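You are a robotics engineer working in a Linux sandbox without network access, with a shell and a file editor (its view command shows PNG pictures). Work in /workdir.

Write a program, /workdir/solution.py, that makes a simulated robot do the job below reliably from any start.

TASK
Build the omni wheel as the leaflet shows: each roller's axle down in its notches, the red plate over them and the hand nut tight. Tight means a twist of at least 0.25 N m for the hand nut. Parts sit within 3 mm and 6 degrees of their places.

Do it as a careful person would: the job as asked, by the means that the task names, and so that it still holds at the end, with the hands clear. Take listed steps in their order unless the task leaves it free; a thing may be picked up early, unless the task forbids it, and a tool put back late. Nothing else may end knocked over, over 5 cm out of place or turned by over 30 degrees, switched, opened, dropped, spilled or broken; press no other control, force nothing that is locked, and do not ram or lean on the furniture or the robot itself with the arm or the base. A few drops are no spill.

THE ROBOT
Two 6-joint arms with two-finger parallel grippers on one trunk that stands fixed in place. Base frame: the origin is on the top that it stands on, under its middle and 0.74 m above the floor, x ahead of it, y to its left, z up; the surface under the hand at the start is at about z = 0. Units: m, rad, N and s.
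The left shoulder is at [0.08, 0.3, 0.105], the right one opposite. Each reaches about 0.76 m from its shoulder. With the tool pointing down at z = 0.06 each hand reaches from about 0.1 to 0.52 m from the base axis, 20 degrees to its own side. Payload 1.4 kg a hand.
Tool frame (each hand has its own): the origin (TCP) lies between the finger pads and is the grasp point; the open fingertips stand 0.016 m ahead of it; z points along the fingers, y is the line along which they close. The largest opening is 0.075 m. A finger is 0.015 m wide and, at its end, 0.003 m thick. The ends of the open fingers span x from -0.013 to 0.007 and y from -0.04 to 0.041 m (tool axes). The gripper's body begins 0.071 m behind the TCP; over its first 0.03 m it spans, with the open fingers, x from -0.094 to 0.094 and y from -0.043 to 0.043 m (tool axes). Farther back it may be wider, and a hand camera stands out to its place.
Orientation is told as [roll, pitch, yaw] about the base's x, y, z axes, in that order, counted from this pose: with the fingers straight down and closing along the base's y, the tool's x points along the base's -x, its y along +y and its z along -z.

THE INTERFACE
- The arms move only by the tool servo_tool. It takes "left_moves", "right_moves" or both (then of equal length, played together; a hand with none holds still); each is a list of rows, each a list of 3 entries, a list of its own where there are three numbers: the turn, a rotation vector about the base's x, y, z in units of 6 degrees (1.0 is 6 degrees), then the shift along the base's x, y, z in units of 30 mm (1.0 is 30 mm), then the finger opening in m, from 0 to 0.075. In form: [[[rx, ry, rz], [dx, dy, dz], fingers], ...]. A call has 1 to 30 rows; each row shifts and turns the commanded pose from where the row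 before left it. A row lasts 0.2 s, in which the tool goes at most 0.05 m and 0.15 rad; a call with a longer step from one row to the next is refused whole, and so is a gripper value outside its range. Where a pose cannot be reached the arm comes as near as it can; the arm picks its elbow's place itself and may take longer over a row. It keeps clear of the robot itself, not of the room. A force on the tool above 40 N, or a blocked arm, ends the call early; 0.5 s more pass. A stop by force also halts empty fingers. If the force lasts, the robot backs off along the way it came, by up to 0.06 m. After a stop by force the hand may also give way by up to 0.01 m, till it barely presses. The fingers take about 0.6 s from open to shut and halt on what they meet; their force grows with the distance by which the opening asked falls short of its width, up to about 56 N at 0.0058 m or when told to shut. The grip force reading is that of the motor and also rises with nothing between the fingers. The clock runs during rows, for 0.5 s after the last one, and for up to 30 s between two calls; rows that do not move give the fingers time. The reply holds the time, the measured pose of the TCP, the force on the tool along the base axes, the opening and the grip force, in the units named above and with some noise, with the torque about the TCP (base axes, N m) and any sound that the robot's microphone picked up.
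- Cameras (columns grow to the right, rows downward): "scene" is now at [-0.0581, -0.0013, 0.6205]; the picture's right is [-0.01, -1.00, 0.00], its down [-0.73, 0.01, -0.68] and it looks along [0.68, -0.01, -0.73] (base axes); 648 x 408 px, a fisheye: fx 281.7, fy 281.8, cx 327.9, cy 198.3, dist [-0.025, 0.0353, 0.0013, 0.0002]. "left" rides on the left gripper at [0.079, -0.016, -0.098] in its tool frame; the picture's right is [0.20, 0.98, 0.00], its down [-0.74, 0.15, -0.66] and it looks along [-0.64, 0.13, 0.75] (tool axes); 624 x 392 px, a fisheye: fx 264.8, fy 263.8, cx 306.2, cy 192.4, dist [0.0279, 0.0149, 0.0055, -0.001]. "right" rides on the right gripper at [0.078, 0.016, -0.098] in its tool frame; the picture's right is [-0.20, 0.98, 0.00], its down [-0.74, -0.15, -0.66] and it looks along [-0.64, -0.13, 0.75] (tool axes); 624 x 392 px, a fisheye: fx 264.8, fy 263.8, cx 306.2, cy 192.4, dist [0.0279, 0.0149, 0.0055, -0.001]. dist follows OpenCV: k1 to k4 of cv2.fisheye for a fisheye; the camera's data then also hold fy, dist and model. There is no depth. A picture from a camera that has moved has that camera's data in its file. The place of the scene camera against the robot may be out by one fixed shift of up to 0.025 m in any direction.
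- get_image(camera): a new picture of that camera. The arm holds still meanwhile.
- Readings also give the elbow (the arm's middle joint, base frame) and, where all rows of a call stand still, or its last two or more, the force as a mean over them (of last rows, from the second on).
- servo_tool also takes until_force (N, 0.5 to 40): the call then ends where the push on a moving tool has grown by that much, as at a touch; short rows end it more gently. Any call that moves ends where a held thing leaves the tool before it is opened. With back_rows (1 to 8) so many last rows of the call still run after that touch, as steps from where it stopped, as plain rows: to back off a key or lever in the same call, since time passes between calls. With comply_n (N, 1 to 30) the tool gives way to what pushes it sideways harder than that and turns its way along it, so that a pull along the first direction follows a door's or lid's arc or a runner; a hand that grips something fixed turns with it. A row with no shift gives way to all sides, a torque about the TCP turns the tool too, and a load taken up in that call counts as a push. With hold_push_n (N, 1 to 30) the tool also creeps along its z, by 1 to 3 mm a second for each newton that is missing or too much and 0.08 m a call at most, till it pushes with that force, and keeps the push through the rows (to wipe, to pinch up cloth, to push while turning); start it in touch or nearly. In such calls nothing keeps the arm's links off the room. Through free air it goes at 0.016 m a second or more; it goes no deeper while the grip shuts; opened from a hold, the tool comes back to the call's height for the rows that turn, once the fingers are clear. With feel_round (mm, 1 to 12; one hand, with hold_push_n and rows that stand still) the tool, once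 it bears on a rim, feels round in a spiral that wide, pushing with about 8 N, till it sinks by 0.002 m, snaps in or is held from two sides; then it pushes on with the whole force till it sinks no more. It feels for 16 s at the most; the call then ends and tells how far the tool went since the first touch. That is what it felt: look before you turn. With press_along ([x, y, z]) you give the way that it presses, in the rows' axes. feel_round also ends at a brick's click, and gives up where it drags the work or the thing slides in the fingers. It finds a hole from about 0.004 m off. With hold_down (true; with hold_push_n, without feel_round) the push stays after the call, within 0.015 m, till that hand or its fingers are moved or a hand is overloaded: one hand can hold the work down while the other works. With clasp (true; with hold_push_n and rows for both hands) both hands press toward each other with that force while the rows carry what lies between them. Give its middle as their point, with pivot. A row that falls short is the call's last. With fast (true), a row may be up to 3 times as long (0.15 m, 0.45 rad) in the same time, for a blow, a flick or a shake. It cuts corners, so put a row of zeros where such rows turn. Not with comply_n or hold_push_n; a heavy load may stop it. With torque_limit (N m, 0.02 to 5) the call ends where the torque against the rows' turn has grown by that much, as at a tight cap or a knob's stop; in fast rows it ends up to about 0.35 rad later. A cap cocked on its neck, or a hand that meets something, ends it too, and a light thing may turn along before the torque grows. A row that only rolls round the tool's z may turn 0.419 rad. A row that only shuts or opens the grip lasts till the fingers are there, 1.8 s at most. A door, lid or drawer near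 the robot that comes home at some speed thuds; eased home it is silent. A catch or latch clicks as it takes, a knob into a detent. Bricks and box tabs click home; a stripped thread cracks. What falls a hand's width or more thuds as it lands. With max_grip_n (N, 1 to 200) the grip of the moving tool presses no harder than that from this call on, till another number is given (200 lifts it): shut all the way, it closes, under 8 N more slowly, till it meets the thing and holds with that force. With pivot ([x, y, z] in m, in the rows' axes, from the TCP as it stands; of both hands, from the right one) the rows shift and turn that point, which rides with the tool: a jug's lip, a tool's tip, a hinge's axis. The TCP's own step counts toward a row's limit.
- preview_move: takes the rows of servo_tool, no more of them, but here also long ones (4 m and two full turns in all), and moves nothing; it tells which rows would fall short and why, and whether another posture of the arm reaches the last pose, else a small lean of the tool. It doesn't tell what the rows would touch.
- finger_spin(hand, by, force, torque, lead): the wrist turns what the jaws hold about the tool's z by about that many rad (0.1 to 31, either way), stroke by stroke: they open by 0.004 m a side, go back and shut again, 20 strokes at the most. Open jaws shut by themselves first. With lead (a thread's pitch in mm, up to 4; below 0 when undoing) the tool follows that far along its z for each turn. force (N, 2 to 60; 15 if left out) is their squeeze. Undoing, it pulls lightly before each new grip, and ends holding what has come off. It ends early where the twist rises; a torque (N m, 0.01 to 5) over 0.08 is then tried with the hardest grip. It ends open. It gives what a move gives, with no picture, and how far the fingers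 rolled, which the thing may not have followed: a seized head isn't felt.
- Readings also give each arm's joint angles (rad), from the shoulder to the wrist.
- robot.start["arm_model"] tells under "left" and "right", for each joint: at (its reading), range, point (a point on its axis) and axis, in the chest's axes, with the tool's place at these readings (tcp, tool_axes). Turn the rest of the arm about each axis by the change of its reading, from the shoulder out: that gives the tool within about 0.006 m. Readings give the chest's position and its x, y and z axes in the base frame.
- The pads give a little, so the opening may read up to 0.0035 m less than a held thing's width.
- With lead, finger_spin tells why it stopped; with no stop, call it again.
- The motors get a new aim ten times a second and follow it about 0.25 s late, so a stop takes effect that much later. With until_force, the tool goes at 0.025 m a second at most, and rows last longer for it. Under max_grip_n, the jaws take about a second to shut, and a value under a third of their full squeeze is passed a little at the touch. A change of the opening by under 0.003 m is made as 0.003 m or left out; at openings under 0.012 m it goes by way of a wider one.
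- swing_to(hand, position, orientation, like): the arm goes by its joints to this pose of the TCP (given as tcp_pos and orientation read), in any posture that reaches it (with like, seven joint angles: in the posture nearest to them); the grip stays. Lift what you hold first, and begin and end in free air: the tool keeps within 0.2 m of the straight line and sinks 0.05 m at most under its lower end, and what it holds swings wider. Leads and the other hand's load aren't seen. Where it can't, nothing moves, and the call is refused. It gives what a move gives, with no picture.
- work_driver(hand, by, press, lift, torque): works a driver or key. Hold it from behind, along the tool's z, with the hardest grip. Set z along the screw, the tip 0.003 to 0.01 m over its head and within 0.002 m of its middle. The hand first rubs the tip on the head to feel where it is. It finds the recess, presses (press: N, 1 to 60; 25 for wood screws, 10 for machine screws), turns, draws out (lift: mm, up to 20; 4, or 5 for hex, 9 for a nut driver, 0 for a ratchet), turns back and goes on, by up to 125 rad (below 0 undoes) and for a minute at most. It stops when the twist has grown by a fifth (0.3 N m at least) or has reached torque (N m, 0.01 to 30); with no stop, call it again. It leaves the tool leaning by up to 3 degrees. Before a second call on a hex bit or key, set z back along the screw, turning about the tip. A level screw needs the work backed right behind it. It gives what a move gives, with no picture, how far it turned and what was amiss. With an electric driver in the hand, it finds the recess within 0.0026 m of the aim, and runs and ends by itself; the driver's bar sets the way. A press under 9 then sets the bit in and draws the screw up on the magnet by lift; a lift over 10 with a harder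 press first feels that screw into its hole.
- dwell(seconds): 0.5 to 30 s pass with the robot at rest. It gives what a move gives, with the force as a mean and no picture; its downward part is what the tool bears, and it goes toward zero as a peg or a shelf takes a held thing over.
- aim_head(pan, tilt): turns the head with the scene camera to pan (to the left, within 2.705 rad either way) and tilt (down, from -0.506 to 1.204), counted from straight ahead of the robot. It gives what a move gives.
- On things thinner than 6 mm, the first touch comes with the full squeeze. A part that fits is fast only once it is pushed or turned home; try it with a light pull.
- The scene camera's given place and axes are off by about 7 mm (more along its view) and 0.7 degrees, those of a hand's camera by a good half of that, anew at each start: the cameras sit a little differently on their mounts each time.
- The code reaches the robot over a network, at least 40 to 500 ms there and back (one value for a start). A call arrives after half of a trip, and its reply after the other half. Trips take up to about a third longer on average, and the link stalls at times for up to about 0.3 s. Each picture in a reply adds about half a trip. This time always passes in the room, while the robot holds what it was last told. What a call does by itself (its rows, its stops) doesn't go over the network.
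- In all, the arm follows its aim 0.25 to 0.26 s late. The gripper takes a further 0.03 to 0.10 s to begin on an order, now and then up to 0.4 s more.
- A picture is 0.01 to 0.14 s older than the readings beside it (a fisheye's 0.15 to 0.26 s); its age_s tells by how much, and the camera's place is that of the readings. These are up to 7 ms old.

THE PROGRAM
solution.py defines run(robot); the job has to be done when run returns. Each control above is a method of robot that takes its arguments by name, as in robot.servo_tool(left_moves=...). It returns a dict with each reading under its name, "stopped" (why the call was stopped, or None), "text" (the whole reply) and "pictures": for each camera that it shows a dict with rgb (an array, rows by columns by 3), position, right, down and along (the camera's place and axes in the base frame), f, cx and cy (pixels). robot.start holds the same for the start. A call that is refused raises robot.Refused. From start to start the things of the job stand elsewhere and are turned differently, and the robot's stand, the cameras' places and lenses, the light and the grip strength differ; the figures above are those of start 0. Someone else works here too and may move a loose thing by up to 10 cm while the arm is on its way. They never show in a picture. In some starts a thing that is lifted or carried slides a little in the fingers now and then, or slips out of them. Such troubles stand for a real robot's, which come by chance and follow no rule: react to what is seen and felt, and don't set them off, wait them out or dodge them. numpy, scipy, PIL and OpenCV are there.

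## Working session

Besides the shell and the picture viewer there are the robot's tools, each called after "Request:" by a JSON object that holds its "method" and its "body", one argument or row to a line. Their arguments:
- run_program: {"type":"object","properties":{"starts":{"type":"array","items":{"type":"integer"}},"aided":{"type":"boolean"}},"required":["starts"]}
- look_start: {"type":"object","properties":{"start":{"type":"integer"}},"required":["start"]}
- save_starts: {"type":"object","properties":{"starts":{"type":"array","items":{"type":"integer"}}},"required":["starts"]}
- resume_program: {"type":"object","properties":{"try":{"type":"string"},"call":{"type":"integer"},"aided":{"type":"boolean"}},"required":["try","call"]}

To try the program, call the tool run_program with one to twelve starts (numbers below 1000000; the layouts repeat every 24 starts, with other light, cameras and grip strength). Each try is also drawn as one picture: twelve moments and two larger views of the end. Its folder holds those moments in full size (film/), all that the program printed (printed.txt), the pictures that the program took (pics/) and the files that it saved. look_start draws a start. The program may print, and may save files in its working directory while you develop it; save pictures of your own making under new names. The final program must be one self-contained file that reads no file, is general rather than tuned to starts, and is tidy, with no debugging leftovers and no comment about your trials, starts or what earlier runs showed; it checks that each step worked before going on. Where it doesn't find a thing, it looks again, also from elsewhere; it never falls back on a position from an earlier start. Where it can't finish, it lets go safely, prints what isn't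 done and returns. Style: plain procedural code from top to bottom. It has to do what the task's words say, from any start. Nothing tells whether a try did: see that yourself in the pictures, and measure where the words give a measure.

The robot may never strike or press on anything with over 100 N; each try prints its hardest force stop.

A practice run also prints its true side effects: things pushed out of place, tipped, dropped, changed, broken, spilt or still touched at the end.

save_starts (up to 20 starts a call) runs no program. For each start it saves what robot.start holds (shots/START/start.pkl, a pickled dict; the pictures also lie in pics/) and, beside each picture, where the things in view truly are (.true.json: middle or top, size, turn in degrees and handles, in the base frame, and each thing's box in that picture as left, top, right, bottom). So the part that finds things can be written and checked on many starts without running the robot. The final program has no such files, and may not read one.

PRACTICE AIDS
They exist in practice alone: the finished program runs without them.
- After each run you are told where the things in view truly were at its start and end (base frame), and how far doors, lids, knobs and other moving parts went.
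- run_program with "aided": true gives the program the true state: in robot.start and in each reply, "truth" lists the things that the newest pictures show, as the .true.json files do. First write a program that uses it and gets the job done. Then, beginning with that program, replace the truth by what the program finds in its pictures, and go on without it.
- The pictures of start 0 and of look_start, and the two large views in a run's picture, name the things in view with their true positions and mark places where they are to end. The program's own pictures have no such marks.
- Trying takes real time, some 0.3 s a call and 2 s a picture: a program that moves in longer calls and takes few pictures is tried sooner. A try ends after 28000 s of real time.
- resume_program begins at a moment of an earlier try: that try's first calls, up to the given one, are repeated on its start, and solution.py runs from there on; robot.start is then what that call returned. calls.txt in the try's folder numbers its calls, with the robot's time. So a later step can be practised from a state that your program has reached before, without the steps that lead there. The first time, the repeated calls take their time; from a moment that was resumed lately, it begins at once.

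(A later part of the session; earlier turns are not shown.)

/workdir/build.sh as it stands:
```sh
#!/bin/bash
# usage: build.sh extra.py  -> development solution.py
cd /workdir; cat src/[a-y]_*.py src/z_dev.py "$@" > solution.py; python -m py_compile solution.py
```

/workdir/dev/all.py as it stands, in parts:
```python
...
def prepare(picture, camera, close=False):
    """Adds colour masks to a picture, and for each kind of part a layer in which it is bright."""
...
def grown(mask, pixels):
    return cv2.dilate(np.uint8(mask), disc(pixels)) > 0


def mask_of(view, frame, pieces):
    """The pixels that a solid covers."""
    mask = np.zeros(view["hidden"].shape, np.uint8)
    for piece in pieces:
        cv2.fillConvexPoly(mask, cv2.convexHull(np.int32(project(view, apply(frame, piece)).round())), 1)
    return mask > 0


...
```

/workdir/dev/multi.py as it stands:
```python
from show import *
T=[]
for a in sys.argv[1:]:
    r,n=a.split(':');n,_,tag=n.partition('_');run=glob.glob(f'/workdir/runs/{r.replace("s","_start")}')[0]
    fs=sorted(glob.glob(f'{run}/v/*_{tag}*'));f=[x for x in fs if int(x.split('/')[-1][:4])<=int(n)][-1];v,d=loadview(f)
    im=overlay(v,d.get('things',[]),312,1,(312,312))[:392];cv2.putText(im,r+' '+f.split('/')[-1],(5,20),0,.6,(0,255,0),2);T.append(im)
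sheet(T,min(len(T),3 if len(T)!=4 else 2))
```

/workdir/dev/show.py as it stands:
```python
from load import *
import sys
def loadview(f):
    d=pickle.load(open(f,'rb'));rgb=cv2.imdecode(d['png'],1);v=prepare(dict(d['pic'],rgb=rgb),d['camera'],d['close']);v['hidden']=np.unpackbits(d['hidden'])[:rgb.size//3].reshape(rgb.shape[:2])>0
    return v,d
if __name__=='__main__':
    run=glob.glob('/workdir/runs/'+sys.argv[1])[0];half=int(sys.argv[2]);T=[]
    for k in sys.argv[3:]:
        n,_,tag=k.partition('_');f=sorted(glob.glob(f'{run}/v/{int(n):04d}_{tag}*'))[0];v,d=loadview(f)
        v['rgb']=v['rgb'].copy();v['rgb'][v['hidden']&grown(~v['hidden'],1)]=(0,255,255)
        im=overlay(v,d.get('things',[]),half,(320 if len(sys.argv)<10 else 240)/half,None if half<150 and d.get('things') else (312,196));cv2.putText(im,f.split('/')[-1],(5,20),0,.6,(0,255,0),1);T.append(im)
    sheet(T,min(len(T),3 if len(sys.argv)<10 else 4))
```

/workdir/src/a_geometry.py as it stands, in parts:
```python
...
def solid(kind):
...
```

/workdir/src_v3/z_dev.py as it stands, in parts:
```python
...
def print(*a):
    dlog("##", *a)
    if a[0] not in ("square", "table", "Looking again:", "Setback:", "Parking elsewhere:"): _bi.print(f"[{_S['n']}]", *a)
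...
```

```bash
cd /workdir && dev/L 026_start31 283 345 'lag\|learn hub\|survey\|seats' 215 | cut -c1-250 | head -75
```

```text
[283] held plate fit 0.91/1.00 seen 0.78 [-0. 0.1 28.3] axis [ -0.6 -0.5 -57.3] was [-0. 0.1 28.3] at [ 312.5 -252.1 66.4] ([0.313, -0.253, 0.076], 136.0, 1)
[283] line 46.0 [0.8 1. 3.9] [-0.5 0.3 0.1]
[284] > servo r 7 [-0.5 -0.1 -0.3] t 521.2 [ 310.9 -251.8 94.5] F [0.7, 0.4, 0.1] Tz 0.0 w 0.0411 
[285] held plate fit 0.91/1.00 seen 0.78 [-0. 0.1 28.3] axis [ -0.6 -0.6 -57.3] was [-0. 0.1 28.3] at [ 311.8 -252.4 65.5] ([0.312, -0.253, 0.075], 136.0, 1)
[285] line 46.0 [-0. 0.7 3.2] [-0.5 0. 0.1]
[286] held plate fit 0.91/1.00 seen 0.78 [-0. 0.1 28.3] axis [ -0.6 -0.5 -57.3] was [-0. 0.1 28.3] at [ 311.7 -252.4 65.5] ([0.312, -0.253, 0.075], 136.0, 1)
[286] line 20.0 [ 0.4 1.1 29.2] [-0.4 -0.1 0.1]
[287] > servo r 9 [ 0.3 -0.4 -26.5] t 524.4 [ 311.4 -252. 68.3] F [-0.6, 0.4, -0.2] Tz -0.04 w 0.0411 
[288] held plate fit 0.91/1.00 seen 0.78 [ 0. 0.1 28.2] axis [ -0.4 -0.6 -57.3] was [-0. 0.1 28.3] at [ 312.4 -252.6 39.5] ([0.313, -0.253, 0.049], 136.0, 1)
[288] line 20.0 [0.7 0.8 3.2] [-0.5 -0.1 0. ]
[289] > servo r 18 [ 0.1 -0.3 -27.5] t 529.1 [ 311.3 -251.6 45.8] F [1.8, 1.0, 3.7] Tz -0.03 w 0.0411 
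[290] held plate fit 0.69/1.00 seen 0.78 [ 0.2 0.1 28. ] axis [ -0.8 -0.5 -57.3] was [-0. 0.1 28.3] at [ 311.9 -252.3 17.1] ([0.312, -0.253, 0.027], 136.0, 1)
[290] line 0.0 [0.6 0.3 0.6] [-0.5 0.1 0. ]
[291] > servo r 3 [0.4 0.2 7.5] t 530.8 [ 310.5 -251. 46.1] F [-2.0, -1.9, -2.4] Tz 0.06 w 0.0411 
[292] > servo r 2 [0. 0. 0.] t 532.1 [ 310.9 -251.7 46.1] F [1.0, 0.3, -0.2] Tz -0.01 w 0.055 
[293] > servo r 10 [-0.6 0.1 50.2] t 534.8 [ 310. -251.6 96.6] F [0.6, -1.3, -1.2] Tz 0.0 w 0.055 
[294] > servo r 6 [13. 12.3 5.8] t 536.9 [ 323.9 -241.3 104.4] F [1.2, -0.3, 0.0] Tz -0.06 w 0.075 
[295] learn wheel fit 1.00 seen 0.95 sur 6 miss [0.2 0.9 0.9 0.1 0.4 0.3] err [ 0.5 -1. 0.8 -0.7 -2.1 -0.1] at [ 311.7 -252. 0. 0. 0. 0.7] 
[295] nut 0.4 [ 0. -0. 51.5 0.1 0.1 13.8] ([0.15, -0.256, 0.009], 84.0, 0) ([0.312, -0.253, 0.026], 136.0, 0)
[295] MARK nut 751
[295] room 0 230.0
[296] grasp right nut [ 150.7 -256.6 -0.1 -0. 0.1 24.3] 1.5 [-60. 0. 10.]
[297] > servo r 19 [-170.6 -15.8 -25.4] t 543.7 [ 159.5 -257.9 81.3] F [1.2, 0.9, 0.8] Tz 0.03 w 0.0499 
[298] > servo r 4 [-6.7 2.6 -4.8] t 545.2 [ 151.6 -254.9 76.8] F [1.3, 0.7, 1.1] Tz 0.04 w 0.0499 
[299] learn nut fit 0.95 seen 1.00 sur 13207 miss [-1. 1.4 -2.8 -0.4 1. 0. ] err [ 0.7 -0.7 0.6 -0.8 -2. -0.1] at [ 148.6 -255.8 -0.2 -0.1 0.1 23.5] ([0.15, -0.256, 0.009], 84.0, 0)
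[300] > servo r 8 [ -3.4 2.6 -29.4] t 546.6 [ 151.6 -254.9 76.7] F [1.5, 0.4, 0.3] Tz 0.03 w 0.0499 right hand out of reach, approached as far as the arm can: row 2 (row 2: the arm would meet the robot's body; short
[301] > servo r 8 [ -2.8 2.4 -29.5] t 547.8 [ 151.5 -255. 76.7] F [0.5, 0.2, 0.9] Tz 0.0 w 0.0499 right hand out of reach, approached as far as the arm can: row 2 (row 2: the arm would meet the robot's body; short b
[302] > servo r 8 [ -2.7 2.5 -29.5] t 548.9 [ 151.5 -255. 76.7] F [0.9, 0.4, 1.6] Tz 0.02 w 0.0499 right hand out of reach, approached as far as the arm can: row 2 (row 2: the arm would meet the robot's body; short 
[303] > servo r 8 [ -2.7 2.5 -29.5] t 550.0 [ 151.5 -255. 76.7] F [1.1, 0.8, 0.8] Tz 0.05 w 0.0499 right hand out of reach, approached as far as the arm can: row 2 (row 2: the arm would meet the robot's body; short 
[303] ## Setback: the right arm fell short by 30 mm
[304] > servo r 9 [ 3. -2. 37.9] t 552.5 [ 154.4 -255.5 113.2] F [-1.4, 0.7, 0.3] Tz 0.0 w 0.0499 
[306] > servo l 4 [-0.1 0. -0.1] t 555.7 [-64.8 516.5 89.8] F [0.3, -1.6, -0.2] Tz -0.03 w 0.075 
[307] > servo r 10 [170.5 -7.6 -10.4] t 558.5 [ 322.4 -264.1 105.7] F [-2.7, -0.5, -0.8] Tz 0.04 w 0.075 
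[308] learn wheel fit 1.00 seen 0.96 sur 18573 miss [ 0.1 0.1 0.8 0.1 0.4 -0. ] err [ 0.7 -1. 0.6 -0.8 -2.1 -0.1] at [ 312.4 -252.1 0. -0. 0. 0.9] 
[309] > servo r 30 [-55. 49.1 -16. ] t 565.8 [ 270. -214.2 87. ] F [2.0, 2.4, 0.6] Tz -0.05 w 0.075 
[310] > servo r 8 [ 0.2 1.5 -9.2] t 568.1 [ 269.9 -212.5 78.8] F [0.2, 1.7, 0.4] Tz -0.06 w 0.075 
[311] learn wheel fit 1.00 seen 0.97 sur 6 miss [-1.6 -0.4 -1. 0.9 0.6 0.2] err [ 0.5 -1. 0.6 -0.7 -2.6 -0.1] at [ 312.7 -252.2 0.1 0. 0. 1. ] 
[311] nut 0.21 [ 0.1 -0. 58.9 0. 0. 32.8] ([0.15, -0.256, 0.009], 84.0, 0) ([0.312, -0.253, 0.026], 136.0, 0)
[311] MARK nut 782
[311] room 0 230.0
[312] grasp right nut [ 150.6 -256.5 0.3 -0. 0.1 24.2] 9.8 [60. 0. 34.]
[313] > servo r 13 [-122.7 -30.2 -7.5] t 575.7 [ 147.5 -242.9 71.1] F [1.2, -1.9, 0.5] Tz 0.04 w 0.0499 
[314] learn nut fit 0.89 seen 1.00 sur 6902 miss [ 1. 0.9 -0.8 0.1 -2.2 0. ] err [ 0.5 -0.9 0.6 -0.7 -2.5 -0. ] at [ 151. -256.3 -0. 0.1 -0.7 24.3] ([0.15, -0.256, 0.009], 84.0, 0)
[315] > servo r 8 [ -1.1 -7.5 -27.8] t 578.3 [ 145.4 -249.9 44. ] F [-0.6, 0.4, 0.5] Tz -0.03 w 0.0499 
[316] learn nut fit 0.87 seen 1.00 sur 1 miss [ 0.1 -0.6 -0.3 -2. -1.4 -0.5] err [ 0.5 -0.8 0.6 -0.7 -2.5 0. ] at [ 151. -256.3 -0. 0.1 -1. 24. ] ([0.15, -0.256, 0.009], 84.0, 0)
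[317] > servo r 11 [ -0.5 -6.9 -21.3] t 580.3 [ 145.6 -252.3 36.5] F [-0.7, 0.9, 1.5] Tz -0.06 w 0.0499 right hand out of reach, approached as far as the arm can: row 5 (row 5: the arm would meet the robot's body; s
[318] > servo r 8 [ -0.4 -5.1 -14.1] t 581.8 [ 145.5 -252.2 36.6] F [-0.5, 0.2, 0.9] Tz 0.0 w 0.0499 right hand out of reach, approached as far as the arm can: row 4 (row 4: the arm would meet the robot's body; shor
[319] > servo r 8 [ -0.3 -5.2 -14.2] t 583.3 [ 145.5 -252.3 36.5] F [-0.6, 0.2, 0.6] Tz 0.0 w 0.0499 right hand out of reach, approached as far as the arm can: row 4 (row 4: the arm would meet the robot's body; shor
[320] > servo r 8 [ -0.3 -5.1 -14.1] t 584.8 [ 145.5 -252.3 36.5] F [0.0, -0.1, 0.8] Tz -0.02 w 0.0499 right hand out of reach, approached as far as the arm can: row 4 (row 4: the arm would meet the robot's body; sh
[320] ## Setback: the right arm fell short by 15 mm
[321] > servo r 6 [ 0. 0.1 20.1] t 586.8 [ 144.7 -254. 54.2] F [-0.4, 0.3, -0.6] Tz 0.04 w 0.0499 
[323] > servo l 4 [-0. 0. 0.] t 589.7 [-65.1 516.8 90. ] F [0.4, 0.2, 0.4] Tz -0.04 w 0.075 
[324] > servo r 16 [175. 16.9 46. ] t 594.0 [ 318.7 -237.7 100.1] F [-2.1, 0.5, -2.3] Tz -0.03 w 0.075 
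[325] learn wheel fit 1.00 seen 0.97 sur 6026 miss [-0.7 -1.5 0.8 -0.5 0.3 0. ] err [ 0.4 -1.1 0.6 -0.8 -2.1 0. ] at [ 312.4 -252.5 0. -0. 0. 0.6] 
[326] > servo r 30 [-31.4 -60.6 -5.6] t 601.1 [ 289.6 -296.8 95.3] F [1.9, 0.0, 1.7] Tz 0.0 w 0.075 
[327] > servo r 9 [-1.5 -7.3 -7.1] t 603.6 [ 288. -304.8 88.7] F [-0.5, 0.6, 0.9] Tz 0.01 w 0.075 
[328] learn wheel fit 0.97 seen 0.99 sur 7 miss [ 0.6 -1.5 -0.8 -1. 0.5 0. ] err [ 0.7 -1.3 1.3 -1.1 -1.6 0.4] at [ 312.9 -252.3 0.1 -0.1 0. 1.3] 
[328] nut 0.19 [ 0. -0.1 40.2 0.1 -0. 17.8] ([0.15, -0.256, 0.009], 84.0, 0) ([0.312, -0.253, 0.026], 136.0, 0)
[328] MARK nut 815
[328] room 0 230.0
[329] grasp right nut [ 150.6 -256.7 -0.1 0. 0.1 24.8] 14.2 [-60. 0. 25.]
[330] > servo r 21 [-124.4 44.2 -12.4] t 613.1 [ 165.2 -260.6 75.2] F [-3.5, 1.2, -0.6] Tz -0.1 w 0.0499 
[331] learn nut fit 0.95 seen 1.00 sur 12365 miss [-1.7 2.8 -2. 2. -0.3 0. ] err [ 0.9 -1.1 1.1 -0.9 -1.6 0.5] at [ 147.9 -255.5 -0.1 0.6 0.1 24.4] ([0.15, -0.256, 0.009], 84.0, 0)
[332] > servo r 8 [ -8.2 5.3 -27.9] t 615.8 [ 155.5 -255.2 47.8] F [-0.3, -0.9, 0.1] Tz 0.0 w 0.0499 
[333] learn nut fit 0.94 seen 1.00 sur 1 miss [ 0.4 -0.7 -0.9 0.2 0.1 0.1] err [ 0.8 -1. 1.4 -1.3 -1.6 0.4] at [ 147.6 -255.4 -0.1 0.6 0.1 24.3] ([0.15, -0.256, 0.009], 84.0, 0)
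[334] > servo r 11 [ -3.4 2.5 -22.1] t 619.0 [ 152.8 -253.8 27.8] F [-1.1, -0.1, 0.3] Tz 0.05 w 0.0499 
[336] > servo r 2 [0. 0. 0.] t 621.1 [ 152.5 -252.5 27.1] F [0.7, -0.4, 1.4] Tz 0.04 w 0.0349 
[337] > servo r 10 [ 9.3 -6.3 50.3] t 623.8 [ 161.5 -257.6 74.8] F [0.5, -0.1, -1.4] Tz -0.02 w 0.0349 
[338] held nut fit 1.00/1.00 seen 0.53 [-9.5 -0.4 21.2] axis [ 24.1 1. -52. ] was [-9.1 -0.6 20.5] at [ 156.7 -260.4 46.5] ([0.159, -0.261, 0.057], 84.0, 0)
[338] put right [ 220. -140. 0. -0. -0. -150.] 1.1
[339] > servo r 30 [60.1 93.8 -2.8] t 631.3 [ 221.4 -163.9 74.3] F [-0.1, -3.5, -0.8] Tz -0.05 w 0.0349 
[340] > servo r 9 [-12.2 31. -2. ] t 633.8 [ 208.2 -134.7 72. ] F [1.0, 1.1, 1.5] Tz -0.01 w 0.0349 
[341] > servo r 15 [ 9.4 -5.3 -57.7] t 637.5 [ 218.5 -137.3 19.5] F [-1.0, 0.0, 4.8] Tz 0.0 w 0.0349 
[341] down [ 220.3 -137.7 -2.3 0.5 0.5 -150.1]
[342] > servo r 3 [0.2 2.1 5.7] t 638.8 [ 218.6 -137.7 20.1] F [0.1, -0.8, 0.3] Tz -0.02 w 0.0349 
```

```bash
cd /workdir && dev/L 026_start25 370 600 'lag\|survey\|seats\|  > ' 215 | cut -c1-190 | head -75
```

```text
[374] learn wheel fit 0.98 seen 0.79 sur 1231 miss [-0.3 1.3 -0.1 -0. -0. -0. ] err [ 0.5 -0.2 1.6 -1.1 -2. 2.6] at [ 338.6 -256.9 -0. -0. -0. -49.5] 
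[374] nut 0.8 [ 0. -0.1 35.7 0.2 0.2 4.7] ([0.34, -0.258, 0.047], 76.0, 0) ([0.34, -0.258, 0.026], -49.0, 0)
[381] learn wheel fit 0.98 seen 0.82 sur 1841 miss [-0.1 1.8 0.3 -0.1 0.1 0. ] err [ 0.6 -0.2 1.6 -1.1 -2. 2.6] at [ 340. -256.2 0. -0. 0. -62.7] 
[381] nut 0.75 [ 0.1 -0.2 35. 0.3 0.2 18.7] ([0.341, -0.257, 0.046], -104.0, 0) ([0.341, -0.257, 0.026], -63.0, 0)
[388] learn wheel fit 0.98 seen 0.80 sur 1535 miss [ 0.3 0.5 -0. -0.1 -0. -0. ] err [ 0.6 -0.3 1.6 -1.1 -2. 2.7] at [ 340.7 -256.3 -0. -0. 0. -74.8] 
[388] nut 0.77 [ 0.1 -0.1 34.7 0.1 0.3 30. ] ([0.342, -0.257, 0.046], 76.0, 0) ([0.342, -0.257, 0.026], -75.0, 0)
[396] learn wheel fit 0.98 seen 0.79 sur 1417 miss [ 1. -1. 0.2 0. 0.2 -0. ] err [ 0.5 -0.3 1.6 -1.1 -2.1 2.7] at [ 339.8 -257.4 0. 0. 0. -86.3] 
[396] nut 0.79 [ 0.1 -0. 34.1 -0. 0.3 41. ] ([0.341, -0.258, 0.045], -104.0, 0) ([0.341, -0.258, 0.026], -86.0, 0)
[419] twists [ 0. 2. 5. 11. 0. 1. 3. 5. 4. 7. 1. 3. 3. 6. 6. 1. -3. 2.] 0.07 34.87000000000001
[421] learn wheel fit 0.97 seen 0.75 sur 10 miss [ 0.3 0.5 -0.2 0. -0.2 -0.9] err [ 0.6 -0.2 1.6 -1.1 -2. 2.7] at [ 340. -257.6 0. 0. 0. -86.8] 
[421] nut 0.72 [ 0.2 0.1 33.5 -0. 0.4 40.3] ([0.341, -0.258, 0.044], 74.0, 0) ([0.341, -0.258, 0.026], -87.0, 0)
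[436] twists [ 0. 4. 5. 1. 2. 1. 4. 4. 15. 38.] 0.07 34.87
[438] learn wheel fit 0.98 seen 0.77 sur 31 miss [-0. 1.6 0.4 -0.6 -0.9 -0. ] err [ 0.7 -0.6 1.6 -1.3 -1.3 2.7] at [ 342.7 -257.1 0.1 -0. -0. -90.2] 
[438] nut 0.78 [ 0.1 0.1 33.4 -0.2 0.3 5.4] ([0.344, -0.257, 0.044], -25.0, 0) ([0.344, -0.257, 0.026], -90.0, 0)
[444] twists [ 0. 38.] 0.07 29.92
[446] learn wheel fit 1.00 seen 0.79 sur 121 miss [ 2.1 3.2 0.1 0.4 -0.3 0. ] err [ 0.7 -0.4 1.7 -1.3 -0.9 2.7] at [ 344.5 -259.3 -0. -0. -0. -98.3] 
[446] nut 0.64 [-0.1 0. 33.4 0. -0.3 2.4] ([0.346, -0.258, 0.044], -35.0, 0) ([0.346, -0.258, 0.026], -98.0, 0)
[446] ## Setback: the nut is not on the stud
[451] learn wheel fit 0.99 seen 0.99 sur 9 miss [-1.7 1. 0.5 0.1 -0.3 0.3] err [ 0.8 -0.7 1.7 -0.8 -0.9 2.3] at [ 344.9 -259.2 -0.1 -0. -0. -98.4] 
[454] learn wheel fit 0.96 seen 1.00 sur 20 miss [-1.3 -0.3 2. -0.6 -1.1 -0.2] err [ 1.9 -1.2 0.8 0.3 -0.6 2.8] at [ 346.3 -258.6 0.1 -0.1 -0.1 -97.1] 
[454] nut 0.96 [-0.2 -0.1 29.9 0.1 -0.2 64. ] ([0.346, -0.258, 0.044], -35.0, 0) ([0.346, -0.258, 0.026], -98.0, 0)
[454] MARK screw 1605
[456] learn wheel fit 1.00 seen 0.90 sur 6 miss [-1.4 -0.5 -0.1 0.1 1.2 0.2] err [ 1.7 -0.8 0.8 0.1 -1.5 2.5] at [ 345.9 -258.6 0.1 -0.1 -0.1 -97.4] 
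[456] nut 0.78 [ 0.1 -0.1 33.6 0.1 0.1 4.5] ([0.346, -0.258, 0.044], -35.0, 0) ([0.346, -0.258, 0.026], -98.0, 0)
[463] learn wheel fit 0.97 seen 0.75 sur 630 miss [-1.2 3. -0.7 0. 0. -0. ] err [ 1.8 -0.6 1. -0.2 -1.5 2.4] at [ 348.7 -258.3 -0.1 0. 0. -107.4] 
[463] nut 0.56 [ 0.1 0.1 33.3 -0.2 0.4 59.6] ([0.349, -0.258, 0.044], 135.0, 0) ([0.349, -0.258, 0.026], 72.0, 0)
[471] twists [ 0. 29. 43.] 0.17 37.18000000000001
[473] learn wheel fit 0.99 seen 0.82 sur 234 miss [ 4.2 -0. 0.4 0.2 -0.7 0. ] err [ 1.5 -0.7 0.7 -0.1 -0.9 2.6] at [ 347. -260.9 0. -0. -0. -120.8] 
[473] nut 0.61 [-0.1 -0.1 33.5 -0. -0.2 0. ] ([0.348, -0.259, 0.044], 120.0, 0) ([0.348, -0.259, 0.026], 58.0, 0)
[485] twists [ 0. 16. 31. 34. 35. 36. 43.] 0.17 53.24
[487] learn wheel fit 0.99 seen 0.80 sur 1201 miss [ 3.5 6.4 -0.3 0.1 0. -0. ] err [ 1.3 -0.5 0.8 -0.3 -0.9 2.6] at [ 351.9 -265.8 -0. 0. 0. -104.4] 
[487] nut 0.69 [-0.2 -0. 33.4 0.1 -0.3 13.2] ([0.353, -0.265, 0.044], 88.0, 0) ([0.353, -0.265, 0.026], 30.0, 0)
[487] ## Setback: the nut is not on the stud
[492] learn wheel fit 0.99 seen 1.00 sur 5 miss [-0.8 0.5 0.4 0.1 -0.4 0.3] err [ 1.4 -0.7 0.7 0. -0.8 2.4] at [ 352.3 -265.4 -0.1 -0. -0. -104.2] 
[495] learn wheel fit 0.96 seen 1.00 sur 19 miss [ 0.2 1. 2.2 -0.1 -1.1 -0.2] err [ 2.1 -1.1 0.3 1. -0.7 3.1] at [ 353.7 -264.8 0.1 -0.1 -0.1 -103.2] 
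[495] nut 0.98 [-0.2 -0.1 29.5 0.2 -0.2 72.8] ([0.353, -0.265, 0.044], 88.0, 0) ([0.353, -0.265, 0.026], 30.0, 0)
[495] MARK screw 1733
[497] learn wheel fit 0.99 seen 0.92 sur 7 miss [-1.4 -1.2 -0.5 -0.3 1.1 0.3] err [ 2. -0.7 0.2 0.7 -1.6 2.7] at [ 353.3 -264.9 0. -0.1 -0.1 -103.4] 
[497] nut 0.67 [ 0.1 -0.1 33.6 0.2 0. 13.1] ([0.353, -0.265, 0.044], 88.0, 0) ([0.353, -0.265, 0.026], 30.0, 0)
[504] learn wheel fit 0.95 seen 0.74 sur 1107 miss [-1.3 3.6 -0.7 0.1 0.3 -0. ] err [ 2. -0.4 0.3 0.4 -1.7 2.7] at [ 356.4 -265.4 -0.1 0. 0. -116.6] 
[504] nut 0.69 [ 0.2 0.1 33.2 -0.2 0.4 12.9] ([0.356, -0.266, 0.044], -105.0, 0) ([0.356, -0.266, 0.026], -163.0, 0)
[513] twists [ 0. 20. 37. 39.] 0.17 41.58
[515] learn wheel fit 0.99 seen 0.79 sur 472 miss [ 5. 1.8 0.1 0.3 -0.8 0. ] err [ 1.6 -0.5 -0. 0.3 -1.1 2.8] at [ 354.8 -268.9 -0. -0. -0. -135.9] 
[515] nut 0.66 [-0.2 -0.1 33.1 0.1 -0.3 12.5] ([0.355, -0.268, 0.044], -126.0, 0) ([0.355, -0.268, 0.026], 178.0, 0)
[523] twists [ 0. 18. 25. 38.] 0.17 42.46
[525] learn wheel fit 0.99 seen 0.79 sur 1777 miss [ 3.4 8.1 0.1 0.3 -0.1 0. ] err [ 1.4 -0.3 0. 0.2 -1. 2.9] at [ 360.5 -275.1 0. 0. -0. -114.7] 
[525] nut 0.74 [-0.2 -0.1 33.4 0.2 -0.3 25.2] ([0.36, -0.275, 0.044], -150.0, 0) ([0.36, -0.275, 0.026], 154.0, 0)
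[527] ## The wheel is built; the nut took 0.39 N m.
```

```bash
cd /workdir && cat src/b_vision.py; python dev/multi.py 026s25:446 026s25:487 026s25:438 026s25:454
```

```text
# ---------------------------------------------------------------- pictures

def stated_camera(picture):
    axes = np.transpose([picture["right"], picture["down"], picture["along"]])
    return pose(Rotation.from_matrix(axes).as_matrix(), picture["position"])


def prepare(picture, camera, close=False):
    """Adds colour masks to a picture, and for each kind of part a layer in which it is bright."""
    rgb = picture["rgb"].astype(np.float32)
    red, green, blue = cv2.split(rgb)
    low, high = np.minimum(np.minimum(red, green), blue), np.maximum(np.maximum(red, green), blue)
    view = dict(picture, camera=camera, close=close, warm=red - blue, hub=(low + red) / 2, nut=low - 1.5 * high,
                roller=green - blue - np.maximum(red - green, 0), plate=red - 1.25 * green + 0.25 * blue)
    view["wheel"] = view["plate"] + 0.2 * low
    red, green, blue = cv2.split(cv2.GaussianBlur(rgb, (0, 0), 0.7))
    view["bright"] = high = np.maximum(np.maximum(red, green), blue)
    view["yellow"] = (2 * green - blue - high > 0.22 * high + 4) & (red > 0.95 * green)
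    view["red"] = (red - green > 0.12 * high + 6) & (red - 2 * green + blue > 0.06 * high + 6)
    blueness = (blue - red) / (high + 10)
    view["blue"] = blueness > 0.6 * np.percentile(blueness, 97)
    view["table"] = view["blue"] | (blue > 245) & (blue > red - 2)
    view["hidden"] = np.zeros(high.shape, bool)
    return view


def project(view, points):
    """The pixels at which a fisheye picture shows some points."""
    x, y, z = np.moveaxis(apply(inv(view["camera"]), points), -1, 0)
    off_axis = np.hypot(x, y) + 1e-12
    angle = np.arctan2(off_axis, z)
    scale = angle * np.polyval([*view["dist"][::-1], 1], np.minimum(angle, 1.7) ** 2) / off_axis
    return np.stack([view["cx"] + view["f"] * scale * x, view["cy"] + view["fy"] * scale * y], axis=-1)


def on_plane(view, pixels, height):
    """The points at a given height that some pixels show."""
    flat = (np.asarray(pixels) - (view["cx"], view["cy"])) / (view["f"], view["fy"])
    angles = np.linspace(0, 1.7, 400)
    radii = angles * np.polyval([*view["dist"][::-1], 1], angles**2)
    angle = np.interp(norm(flat, axis=-1, keepdims=True), radii, angles)
    rays = np.concatenate([unit(flat) * np.sin(angle), np.cos(angle)], axis=-1) @ view["camera"][:3, :3].T
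    eye = view["camera"][:3, 3]
    return eye + rays * (height - eye[2]) / np.minimum(rays[..., 2:], -1e-3)


def sample(layer, pixels, outside=0.0):
    places = np.reshape(pixels, (-1, 2)).T[::-1]
    return map_coordinates(layer, places, float, order=1, cval=outside).reshape(np.shape(pixels)[:-1])


def blurred(layer, pixels):
    return cv2.GaussianBlur(np.float32(layer), (0, 0), pixels)


def disc(radius):
    return cv2.getStructuringElement(cv2.MORPH_ELLIPSE, (2 * radius + 1, 2 * radius + 1))


def grown(mask, pixels):
    return cv2.dilate(np.uint8(mask), disc(pixels)) > 0


def mask_of(view, frame, pieces):
    """The pixels that a solid covers."""
    mask = np.zeros(view["hidden"].shape, np.uint8)
    for piece in pieces:
        cv2.fillConvexPoly(mask, cv2.convexHull(np.int32(project(view, apply(frame, piece)).round())), 1)
    return mask > 0


def in_picture(view, frame, points, tangents):
    """An outline's pixels and its outward normals there."""
    pixels = project(view, apply(frame, points))
    ahead = unit(project(view, apply(frame, points + 1e-4 * tangents)) - pixels)
    return pixels, np.c_[-ahead[:, 1], ahead[:, 0]]


def find_edges(layer, pixels, normals, reach):
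    """How far along each normal a layer falls, or a picture's colour changes, most steeply; and by how much."""
    offsets = np.arange(-reach - 1, reach + 1.01, 0.25)
    places = pixels[:, None] + offsets[:, None] * normals[:, None]
    profiles = np.dstack([sample(channel, places, np.nan) for channel in cv2.split(layer)])
    falls, offsets = np.nan_to_num(profiles[:, :-4] - profiles[:, 4:]), offsets[2:-2]
    falls = norm(falls, axis=-1) if layer.ndim == 3 else falls[..., 0]
    best = np.argmax(falls * np.exp(-0.5 * (offsets / reach) ** 2), axis=1)
    steepest = falls[np.arange(len(best)), best]
    weights = np.maximum(falls - 0.5 * steepest[:, None], 0) * (abs(offsets - offsets[best, None]) < 1.6)
    return weights @ offsets / (weights.sum(axis=1) + 1e-9), steepest


def fit_outline(view, layer, outline, guess, spread, reaches=(5, 3, 2, 1.5, 1.5), ignore=False):
    """Moves a pose, by about the spread along and about its own axes, till its outline lies on edges.

    Gives the pose, its covariance, the share of the outline in sight, and how much of that fits.
    """
    frame, prior = guess, np.diag(1 / np.square(spread))
    for reach in reaches:
        points, tangents = outline(apply(inv(frame), view["camera"][:3, 3]))
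        pixels, normals = in_picture(view, frame, points, tangents)
        offsets, falls = find_edges(view[layer], pixels, normals, reach)
        in_sight = sample(view["hidden"] | ignore, pixels, 1) == 0
        usable = in_sight * np.clip(falls / 4 - 0.5, 0, 1)
        slopes = np.stack([np.sum((project(view, apply(frame, points + 1e-5 * axis)) - pixels) * normals, axis=1)
                           for axis in (X, Y, Z)], axis=1) / 1e-5
        slopes = np.c_[slopes, np.cross(points, slopes)]
        moved, step = to_vector(inv(guess) @ frame), np.zeros(6)
        for tolerance in reach / np.array([1, 2, 3, 4, 4]):
            weighted = slopes.T * usable / (1 + ((offsets - slopes @ step) / tolerance) ** 2) / tolerance**2
            covariance = inv(weighted @ slopes + prior)
            step = covariance @ (weighted @ offsets - prior @ moved)
        frame = frame @ from_vector(step)
    fitting = (usable > 0.3) & (abs(offsets - slopes @ step) < 0.7)
    return {"pose": frame, "covariance": covariance, "seen": in_sight.mean(),
            "fit": fitting.sum() / max(in_sight.sum(), 20)}


# ---------------------------------------------------------------- finding parts in a picture

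def has_colour(view, kind, frame):
    inside = mask_of(view, frame, solid(kind)) & ~view["hidden"]
    if inside.sum() < 12:
        return False
    if kind == "nut":
        around = np.median(view["bright"][grown(inside, 5) & ~inside & ~view["hidden"]])
        dark_grey = (view["bright"] < 0.85 * around) & (abs(view["warm"]) < 0.35 * view["bright"] + 5)
        return dark_grey[inside].mean() > 0.5
    if kind == "roller":
        return view["yellow"][inside].mean() > 0.15
    return (view["red"][inside].mean() > 0.4) == (kind != "hub")


def measure(view, kind, guess, reaches=(5, 3, 2, 1.5, 1.5)):
    """Fits a part that rests near a guessed pose. The head camera is too far to tell height and tilt."""
    height, tilt = (8 * MM, 4 * DEG) if view["close"] else (1 * MM, 0.3 * DEG)
    in_front = grown(view["yellow"] | view["red"], 2) if kind == "hub" else False
    spread = [20 * MM, 20 * MM, height, tilt, tilt, 20 * DEG]
    thing = fit_outline(view, kind, outline_of(kind), guess, spread, reaches, in_front)
    if view["close"] and kind != "hub" and (kind not in SPOKED or thing["fit"] < 0.9):
        # In shadow and in glare, a part's own colour fades before its edge does.
        sharper = fit_outline(view, "rgb", outline_of(kind), thing["pose"], spread, (2.5, 2, 2))
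        thing = dict(sharper, fit=min(sharper["fit"], thing["fit"] + 0.15))
    if kind == "nut" and not view["close"]:  # from afar, many a dark corner looks like the nut
        thing["fit"] *= 0.3 + 0.45 * thing["seen"]
    return dict(thing, kind=kind, fit=thing["fit"] * has_colour(view, kind, thing["pose"]))


def believable(thing):
    return thing["fit"] > 0.62 and thing["seen"] > (0.15 if thing["kind"] == "hub" else 0.3)


def apart(thing, other):
    return norm(thing["pose"][:2, 3] - other["pose"][:2, 3])


def table_grid(middle, half, step, height=0.0):
    offsets = np.arange(-half, half + step / 2, step)
    x, y = np.meshgrid(middle[0] + offsets, middle[1] + offsets, indexing="ij")
    return np.dstack([x, y, np.full_like(x, height)])


def likely_places(view, kind, middle, half):
    """Places near the middle that show eight spokes, or a blob of a small part's size; best first."""
    grid = table_grid(middle, half + RADIUS[kind], 2 * MM, SEEN_HEIGHT[kind])
    pixels = project(view, grid)
    known = sample(view["hidden"], pixels, 1) == 0
    plan = sample(view[kind] * ~(view["yellow"] & (kind == "hub")), pixels)
    if kind in SPOKED:
        x, y, _ = np.moveaxis(table_grid((0, 0), WHEEL_RADIUS, 2 * MM), -1, 0)
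        pattern = np.exp(8j * np.arctan2(y, x)) * (abs(np.hypot(x, y) - 50 * MM) < 16 * MM)
        signs = np.tanh((plan - blurred(plan * known, 6) / (blurred(known, 6) + 1e-4)) / 15) * known
        match = np.hypot(cv2.filter2D(signs, -1, pattern.real), cv2.filter2D(signs, -1, pattern.imag))
        strength = match / abs(pattern).sum() / 0.09
    else:
        strength = blurred(cv2.morphologyEx(blurred(plan, 2), cv2.MORPH_TOPHAT, disc(15)) * known, 4) / 10
    peaks = (strength > 1) & (strength == cv2.dilate(strength, np.ones((11, 11))))
    return grid[peaks][np.argsort(-strength[peaks])][:3 if kind in SPOKED else 16]


def find_parts(view, kind, middle, half):
    """What may be parts of a kind within a square of the table, the best fitting first."""
    outline, eye, found = outline_of(kind), view["camera"][:3, 3], []
    downhill = -np.dstack(np.gradient(blurred(view[kind], 1.2 if view["close"] else 0.6))[::-1])
    downhill /= norm(downhill, axis=-1, keepdims=True) + 4
    shifts = table_grid((0, 0), (18 if view["close"] else 6) * MM, 1.5 * MM).reshape(-1, 3)
    for x, y, _ in likely_places(view, kind, middle, half):
        place, guesses = np.array([x, y, REST_HEIGHT[kind]]), []
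        rises = np.outer([-6, 0, 7, 15, 24, 33] if view["close"] else [0], eye - place) * MM / (eye - place)[2]
        for turned in pose(turn(Z, np.arange(12) / 12 * SYMMETRY[kind]), place):
            edges = outline(apply(inv(turned), eye))
            for guess in pose(at=rises) @ turned:
                pixels, normals = in_picture(view, guess, *edges)
                moves = project(view, guess[:3, 3] + shifts) - project(view, guess[:3, 3])
                slopes = cv2.remap(downhill, np.float32(pixels + moves[:, None]), None, cv2.INTER_LINEAR)
                contrasts = slopes.reshape(len(shifts), -1) @ normals.ravel() / len(normals)
                guesses.append((contrasts.max(), pose(at=shifts[contrasts.argmax()]) @ guess))
        reaches = (7, 5, 3, 2, 1.5, 1.5) if view["close"] else (2, 1.5, 1.5)
        thing = measure(view, kind, max(guesses, key=lambda scored: scored[0])[1], reaches)
        if view["close"] and 0.25 < thing["fit"] < 0.8:
            thing = measure(view, kind, thing["pose"], reaches)
        level = kind != "nut" or thing["pose"][2, 2] > np.cos(25 * DEG)
        if thing["fit"] > 0.4 and level and -0.025 < thing["pose"][2, 3] - REST_HEIGHT[kind] < 0.045:
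            found.append(thing)
    found.sort(key=lambda thing: -thing["fit"])
    return [thing for k, thing in enumerate(found) if all(apart(thing, other) > 18 * MM for other in found[:k])]


def square_turn(view, thing):
    """The turn, 0 or 45 degrees, that lays a hub's or plate's x axis square to its post or hole."""
    squares = [(10 * MM, HUB_TOP), (7.5 * MM, POST_TOP)] if thing["kind"] == "hub" else [(10.1 * MM, BOSS_TOP)]
    corners = np.array([[1, 1], [-1, 1], [-1, -1], [1, -1], [1, 1]])
    edges = along_lines([np.c_[half * corners, np.full(5, height)] for half, height in squares], 1 * MM)
    contrasts = []
    for angle in (0, 45 * DEG):
        pixels, normals = in_picture(view, thing["pose"] @ pose(turn(Z, angle)), *edges)
        layer = view[thing["kind"]]
        contrasts.append(np.sqrt(abs(sample(layer, pixels + normals) - sample(layer, pixels - normals))).mean())
    print("square", thing["kind"], np.round(contrasts, 2))  #DBG
    return 45 * DEG * np.argmax(contrasts)


# ---------------------------------------------------------------- the room, from the head camera

def true_head_camera(view, bases):
    """The head camera's pose, corrected by the edges of the plates that the arms stand on."""
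    eye = view["camera"][:3, 3]
    edge = np.array([[36, 45, 0], [36, 100, 0], [-36, 100, 0], [-36, 45, 0]]) * MM
    lines = [base - eye - np.sign(base[1]) * edge[k:k + 2] for base in bases for k in range(3)]
    edges = along_lines(lines, 5 * MM)
    found = fit_outline(view, "warm", lambda _: edges, pose(at=eye), [20 * MM] * 3 + [0.4 * DEG] * 3,
                        (14, 10, 6, 3, 2, 1.5))
    return pose(at=eye) @ inv(found["pose"]) @ view["camera"] if found["fit"] > 0.5 else view["camera"]


def leaflet_points(across, up):
    """Points on the leaflet's printed side; across runs from -1 to 1 and up from 0 to 1."""
    return np.stack(np.broadcast_arrays(across, up, up), axis=-1) * LEAFLET + 2 * MM * Z


def find_leaflet(view):
    """The pose of the leaflet's lower edge. It is a white, printed board that leans back on the blue table."""
    x, y, yaw = combinations(np.arange(0.15, 0.8, 0.02), np.arange(-0.55, 0.56, 0.02), np.arange(-170, -9, 5) * DEG)
    guesses = pose(turn(Z, yaw), np.c_[x, y, 0 * x])
    paper = view["hub"] + 2 * np.minimum(view["warm"], 0)
    view["paper"] = cv2.morphologyEx(paper, cv2.MORPH_CLOSE, np.ones((3, 3), np.uint8))
    paper, ink, table = blurred(view["paper"], 1.5) / 100, blurred(view["yellow"] | view["red"], 5), view["blue"]
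    across, up = np.linspace(-0.9, 0.9, 6), np.linspace(0.1, 0.9, 4)

    def rim(side, foot):
        return np.vstack([leaflet_points(across, foot), leaflet_points(across, 1 - foot),
                          leaflet_points(side, up), leaflet_points(-side, up)])

    def at(layer, points):
        return sample(layer, project(view, apply(guesses, points)))

    score = 4 * at(ink, leaflet_points(*combinations([-0.6, -0.1, 0.3, 0.7], [0.25, 0.7]))).mean(axis=1)
    score += (at(table, leaflet_points(across, -0.08)) - at(table, leaflet_points(across, 0.08))).mean(axis=1)
    likely = np.argsort(-score)[:6000]
    guesses = guesses[likely]
    score = score[likely] + 3 * np.tanh(at(paper, rim(0.94, 0.04)) - at(paper, rim(1.1, -0.07))).mean(axis=1)
    edges = along_lines([leaflet_points([-1, 1, 1, -1, -1], [0, 0, 1, 1, 0])], 10 * MM)
    spread = [30 * MM, 30 * MM, 3 * MM, 0.4 * DEG, 0.4 * DEG, 10 * DEG]
    fits = [fit_outline(view, "paper", lambda _: edges, guess, spread, (8, 5, 3, 2, 2))
            for guess in guesses[np.argsort(-score)[:6]]]
    found = max(fits, key=lambda fit: fit["fit"])
    if found["fit"] < 0.6:
        return None
    return pose(turn(Z, heading(found["pose"])), found["pose"][:3, 3] * (1, 1, 0))


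def leaflet_mask(view, leaflet):
    front = along_lines([leaflet_points([-1, 1, 1, -1, -1], [0, 0, 1, 1, 0])], 10 * MM)[0]
    mask = np.zeros(view["hidden"].shape, np.uint8)
    cv2.fillPoly(mask, [np.int32(project(view, apply(leaflet, front)))], 1)
    return mask > 0


def find_table(view, leaflet):
    """The table's edges as outward normals and distances; the first is the one along the wall."""
    grid = table_grid((0.4, 0), 1.1, 5 * MM)
    pixels = project(view, grid)
    outward = -np.dstack(np.gradient(blurred(sample(view["table"], pixels), 2)))
    on_edge = (norm(outward, axis=-1) > 0.03) & ~grown(sample(view["hidden"], pixels, 1) > 0, 3)
    inside = grid[~grown(sample(view["blue"], pixels) < 0.5, 3)]

    def edge(normal):
        steps = np.percentile(inside @ normal, 98) + np.arange(0, 0.4, 0.01)
        votes = np.histogram(grid[on_edge] @ normal, steps, weights=outward[on_edge] @ normal[:2])[0]
        return votes.max(), steps[votes.argmax()] + 5 * MM

    rectangles = [turn(Z, heading(leaflet) + (angle + np.arange(4) * 90) * DEG) @ X for angle in range(50, 131)]
    normals = max(rectangles, key=lambda rectangle: sum(edge(normal)[0] for normal in rectangle))
    support, distances = np.transpose([edge(normal) for normal in normals])
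    print("table", np.round(support), np.round(distances, 2), np.round(normals[0], 2))  #DBG
    return normals, np.where(support > 8, distances, [normals[0] @ leaflet[:3, 3] + 0.25, 1.5, 1.5, 1.5])
```

View /workdir/dev/m.png

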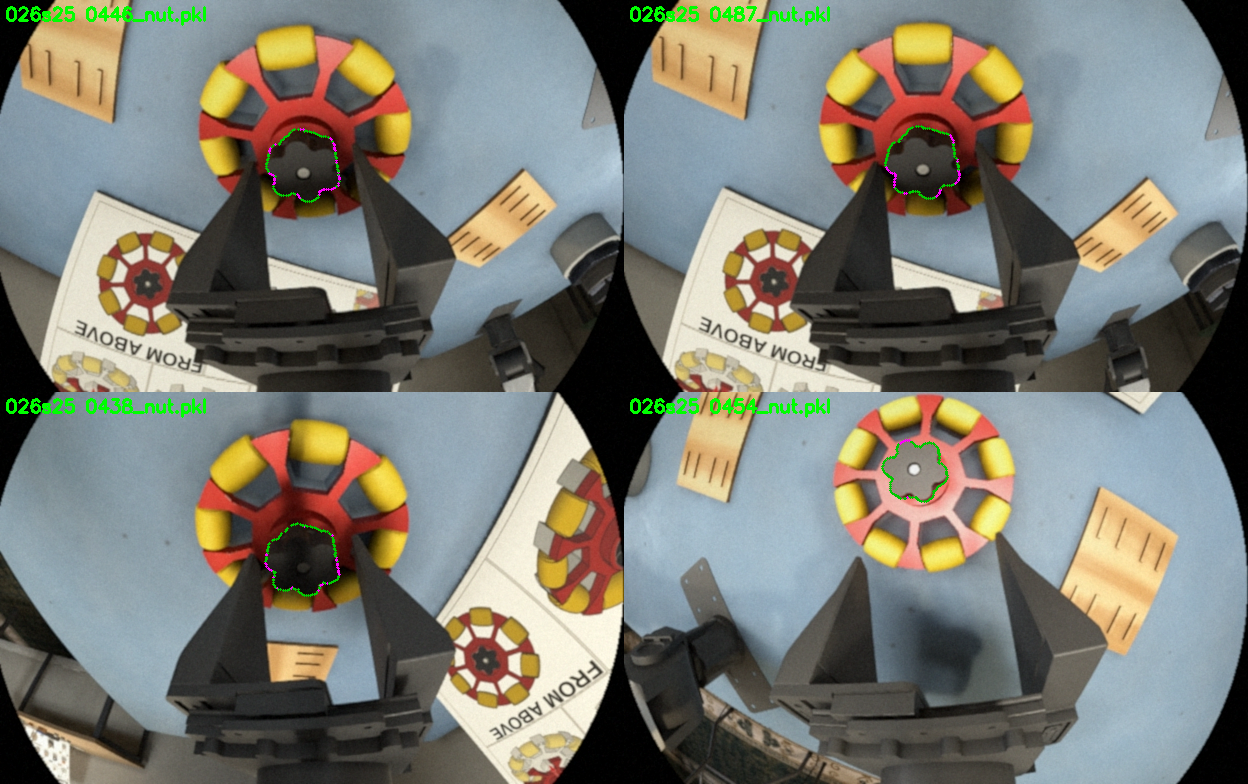

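```bash
cd /workdir && cat dev/load.py && ./build.sh && cat > dev/t_nutcol.py <<'EOF'
from load import *
import glob
R={True:[],False:[]}
for f in sorted(glob.glob('/workdir/runs/02[0-6]*/v/*_nut.pkl')):
    d=pickle.load(open(f,'rb'))
    pic=dict(d['pic'],rgb=cv2.imdecode(d['png'],1));v=prepare(pic,d['camera'],d['close'])
    v['hidden']=np.unpackbits(d['hidden'])[:v['hidden'].size].reshape(v['hidden'].shape)>0
    n=[t for t in d['truth'] if t['name'].endswith('nut')];h=[t for t in d['truth'] if t['name'].endswith('hub')]
    if not h: continue
    on=bool(n) and norm(np.subtract(n[0]['centre'],h[0]['centre'])[:2])<.004
    t=d['things'][0];inside=mask_of(v,t['pose'],solid('nut'))&~v['hidden']
    if inside.sum()<12: continue
    ring=grown(inside,5)&~inside&~v['hidden']
    around=np.median(v['bright'][ring]);grey=(abs(v['warm'])<0.35*v['bright']+5)
    R[on].append((t['fit'],v['red'][inside].mean(),((v['bright']<.85*around)&grey)[inside].mean(),grey[inside].mean(),(v['nut']>np.median(v['nut'][ring]))[inside].mean(),f))
np.set_printoptions(precision=2)
for on in R:
    A=np.array([r[:5] for r in R[on]]);print(on,len(A))
    for k,n in enumerate(['fit','red','darkgrey','grey','nutlayer']): print('  ',n,np.percentile(A[:,k],[0,1,5,50,95,99,100]))
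for r in sorted(R[False])[-6:]: print(np.array(r[:5]),r[5])
for r in sorted(R[True])[:6]: print(np.array(r[:5]),r[5])
EOF
cd dev && python t_nutcol.py
```

```text
import glob,pickle,time
exec(compile(''.join(open(f).read() for f in sorted(glob.glob('/workdir/src/[a-y]_*.py'))),'/workdir/dev/all.py','exec'))
open('/workdir/dev/all.py','w').write(''.join(open(f).read() for f in sorted(glob.glob('/workdir/src/[a-y]_*.py'))))
np.set_printoptions(precision=1,suppress=True,linewidth=200)

def overlay(v,things,half=110,z=2.2,centre=None):
    P=[in_picture(v,t['pose'],*outline_of(t['kind'])(apply(inv(t['pose']),v['camera'][:3,3]))) for t in things]
    u=(P[0][0].mean(0) if centre is None else np.array(centre))-half
    im=cv2.warpAffine(v['rgb'][:,:,::-1].copy(),np.float32([[z,0,-u[0]*z],[0,z,-u[1]*z]]),(int(2*half*z),)*2,flags=cv2.INTER_CUBIC)
    for t,(px,n) in zip(things,P):
        o,f=find_edges(v[t['kind']],px,n,1.5);h=sample(v['hidden'],px,1)>0
        for p,ok,hh in zip(px,(abs(o)<.7)&(f>3.2),h): cv2.circle(im,tuple(((p-u)*z).round().astype(int)),1,(255,0,0) if hh else (0,200,0) if ok else (255,0,255),-1)
    return im
def sheet(T,cols,name='m.png'):
    T=list(T)+[T[0]*0]*(-len(T)%cols);cv2.imwrite('/workdir/dev/'+name,np.vstack([np.hstack(T[k:k+cols]) for k in range(0,len(T),cols)]))
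True 364
   fit [0.56 0.57 0.62 0.74 0.87 0.95 0.98]
   red [0.06 0.07 0.07 0.1  0.18 0.21 0.32]
   darkgrey [0.44 0.56 0.69 0.85 0.9  0.91 0.94]
   grey [0.7  0.73 0.77 0.87 0.91 0.92 0.97]
   nutlayer [0.96 0.97 0.98 0.99 1.   1.   1.  ]
False 71
   fit [0.04 0.04 0.13 0.23 0.38 0.44 0.45]
   red [0.35 0.38 0.51 0.68 0.81 0.83 0.83]
   darkgrey [0.07 0.07 0.07 0.11 0.25 0.28 0.28]
   grey [0.2  0.21 0.24 0.63 0.89 0.92 0.93]
   nutlayer [0.42 0.42 0.42 0.67 0.82 0.91 0.93]
[0.35 0.71 0.1  0.23 0.81] /workdir/runs/026_start36/v/0265_nut.pkl
[0.37 0.65 0.15 0.31 0.66] /workdir/runs/023_start6/v/0482_nut.pkl
[0.39 0.64 0.19 0.33 0.7 ] /workdir/runs/023_start8/v/0254_nut.pkl
[0.4  0.64 0.14 0.3  0.77] /workdir/runs/026_start31/v/0295_nut.pkl
[0.43 0.68 0.09 0.27 0.7 ] /workdir/runs/023_start7/v/0301_nut.pkl
[0.45 0.66 0.12 0.26 0.8 ] /workdir/runs/026_start45/v/0404_nut.pkl
[0.56 0.1  0.81 0.83 0.99] /workdir/runs/026_start28/v/0310_nut.pkl
[0.56 0.1  0.86 0.88 0.98] /workdir/runs/026_start44/v/0487_nut.pkl
[0.56 0.11 0.69 0.79 0.97] /workdir/runs/026_start25/v/0463_nut.pkl
[0.56 0.08 0.78 0.87 0.99] /workdir/runs/023_start10/v/0383_nut.pkl
[0.57 0.07 0.86 0.92 0.99] /workdir/runs/026_start33/v/0319_nut.pkl
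[0.57 0.1  0.85 0.86 0.98] /workdir/runs/026_start43/v/0302_nut.pkl
```

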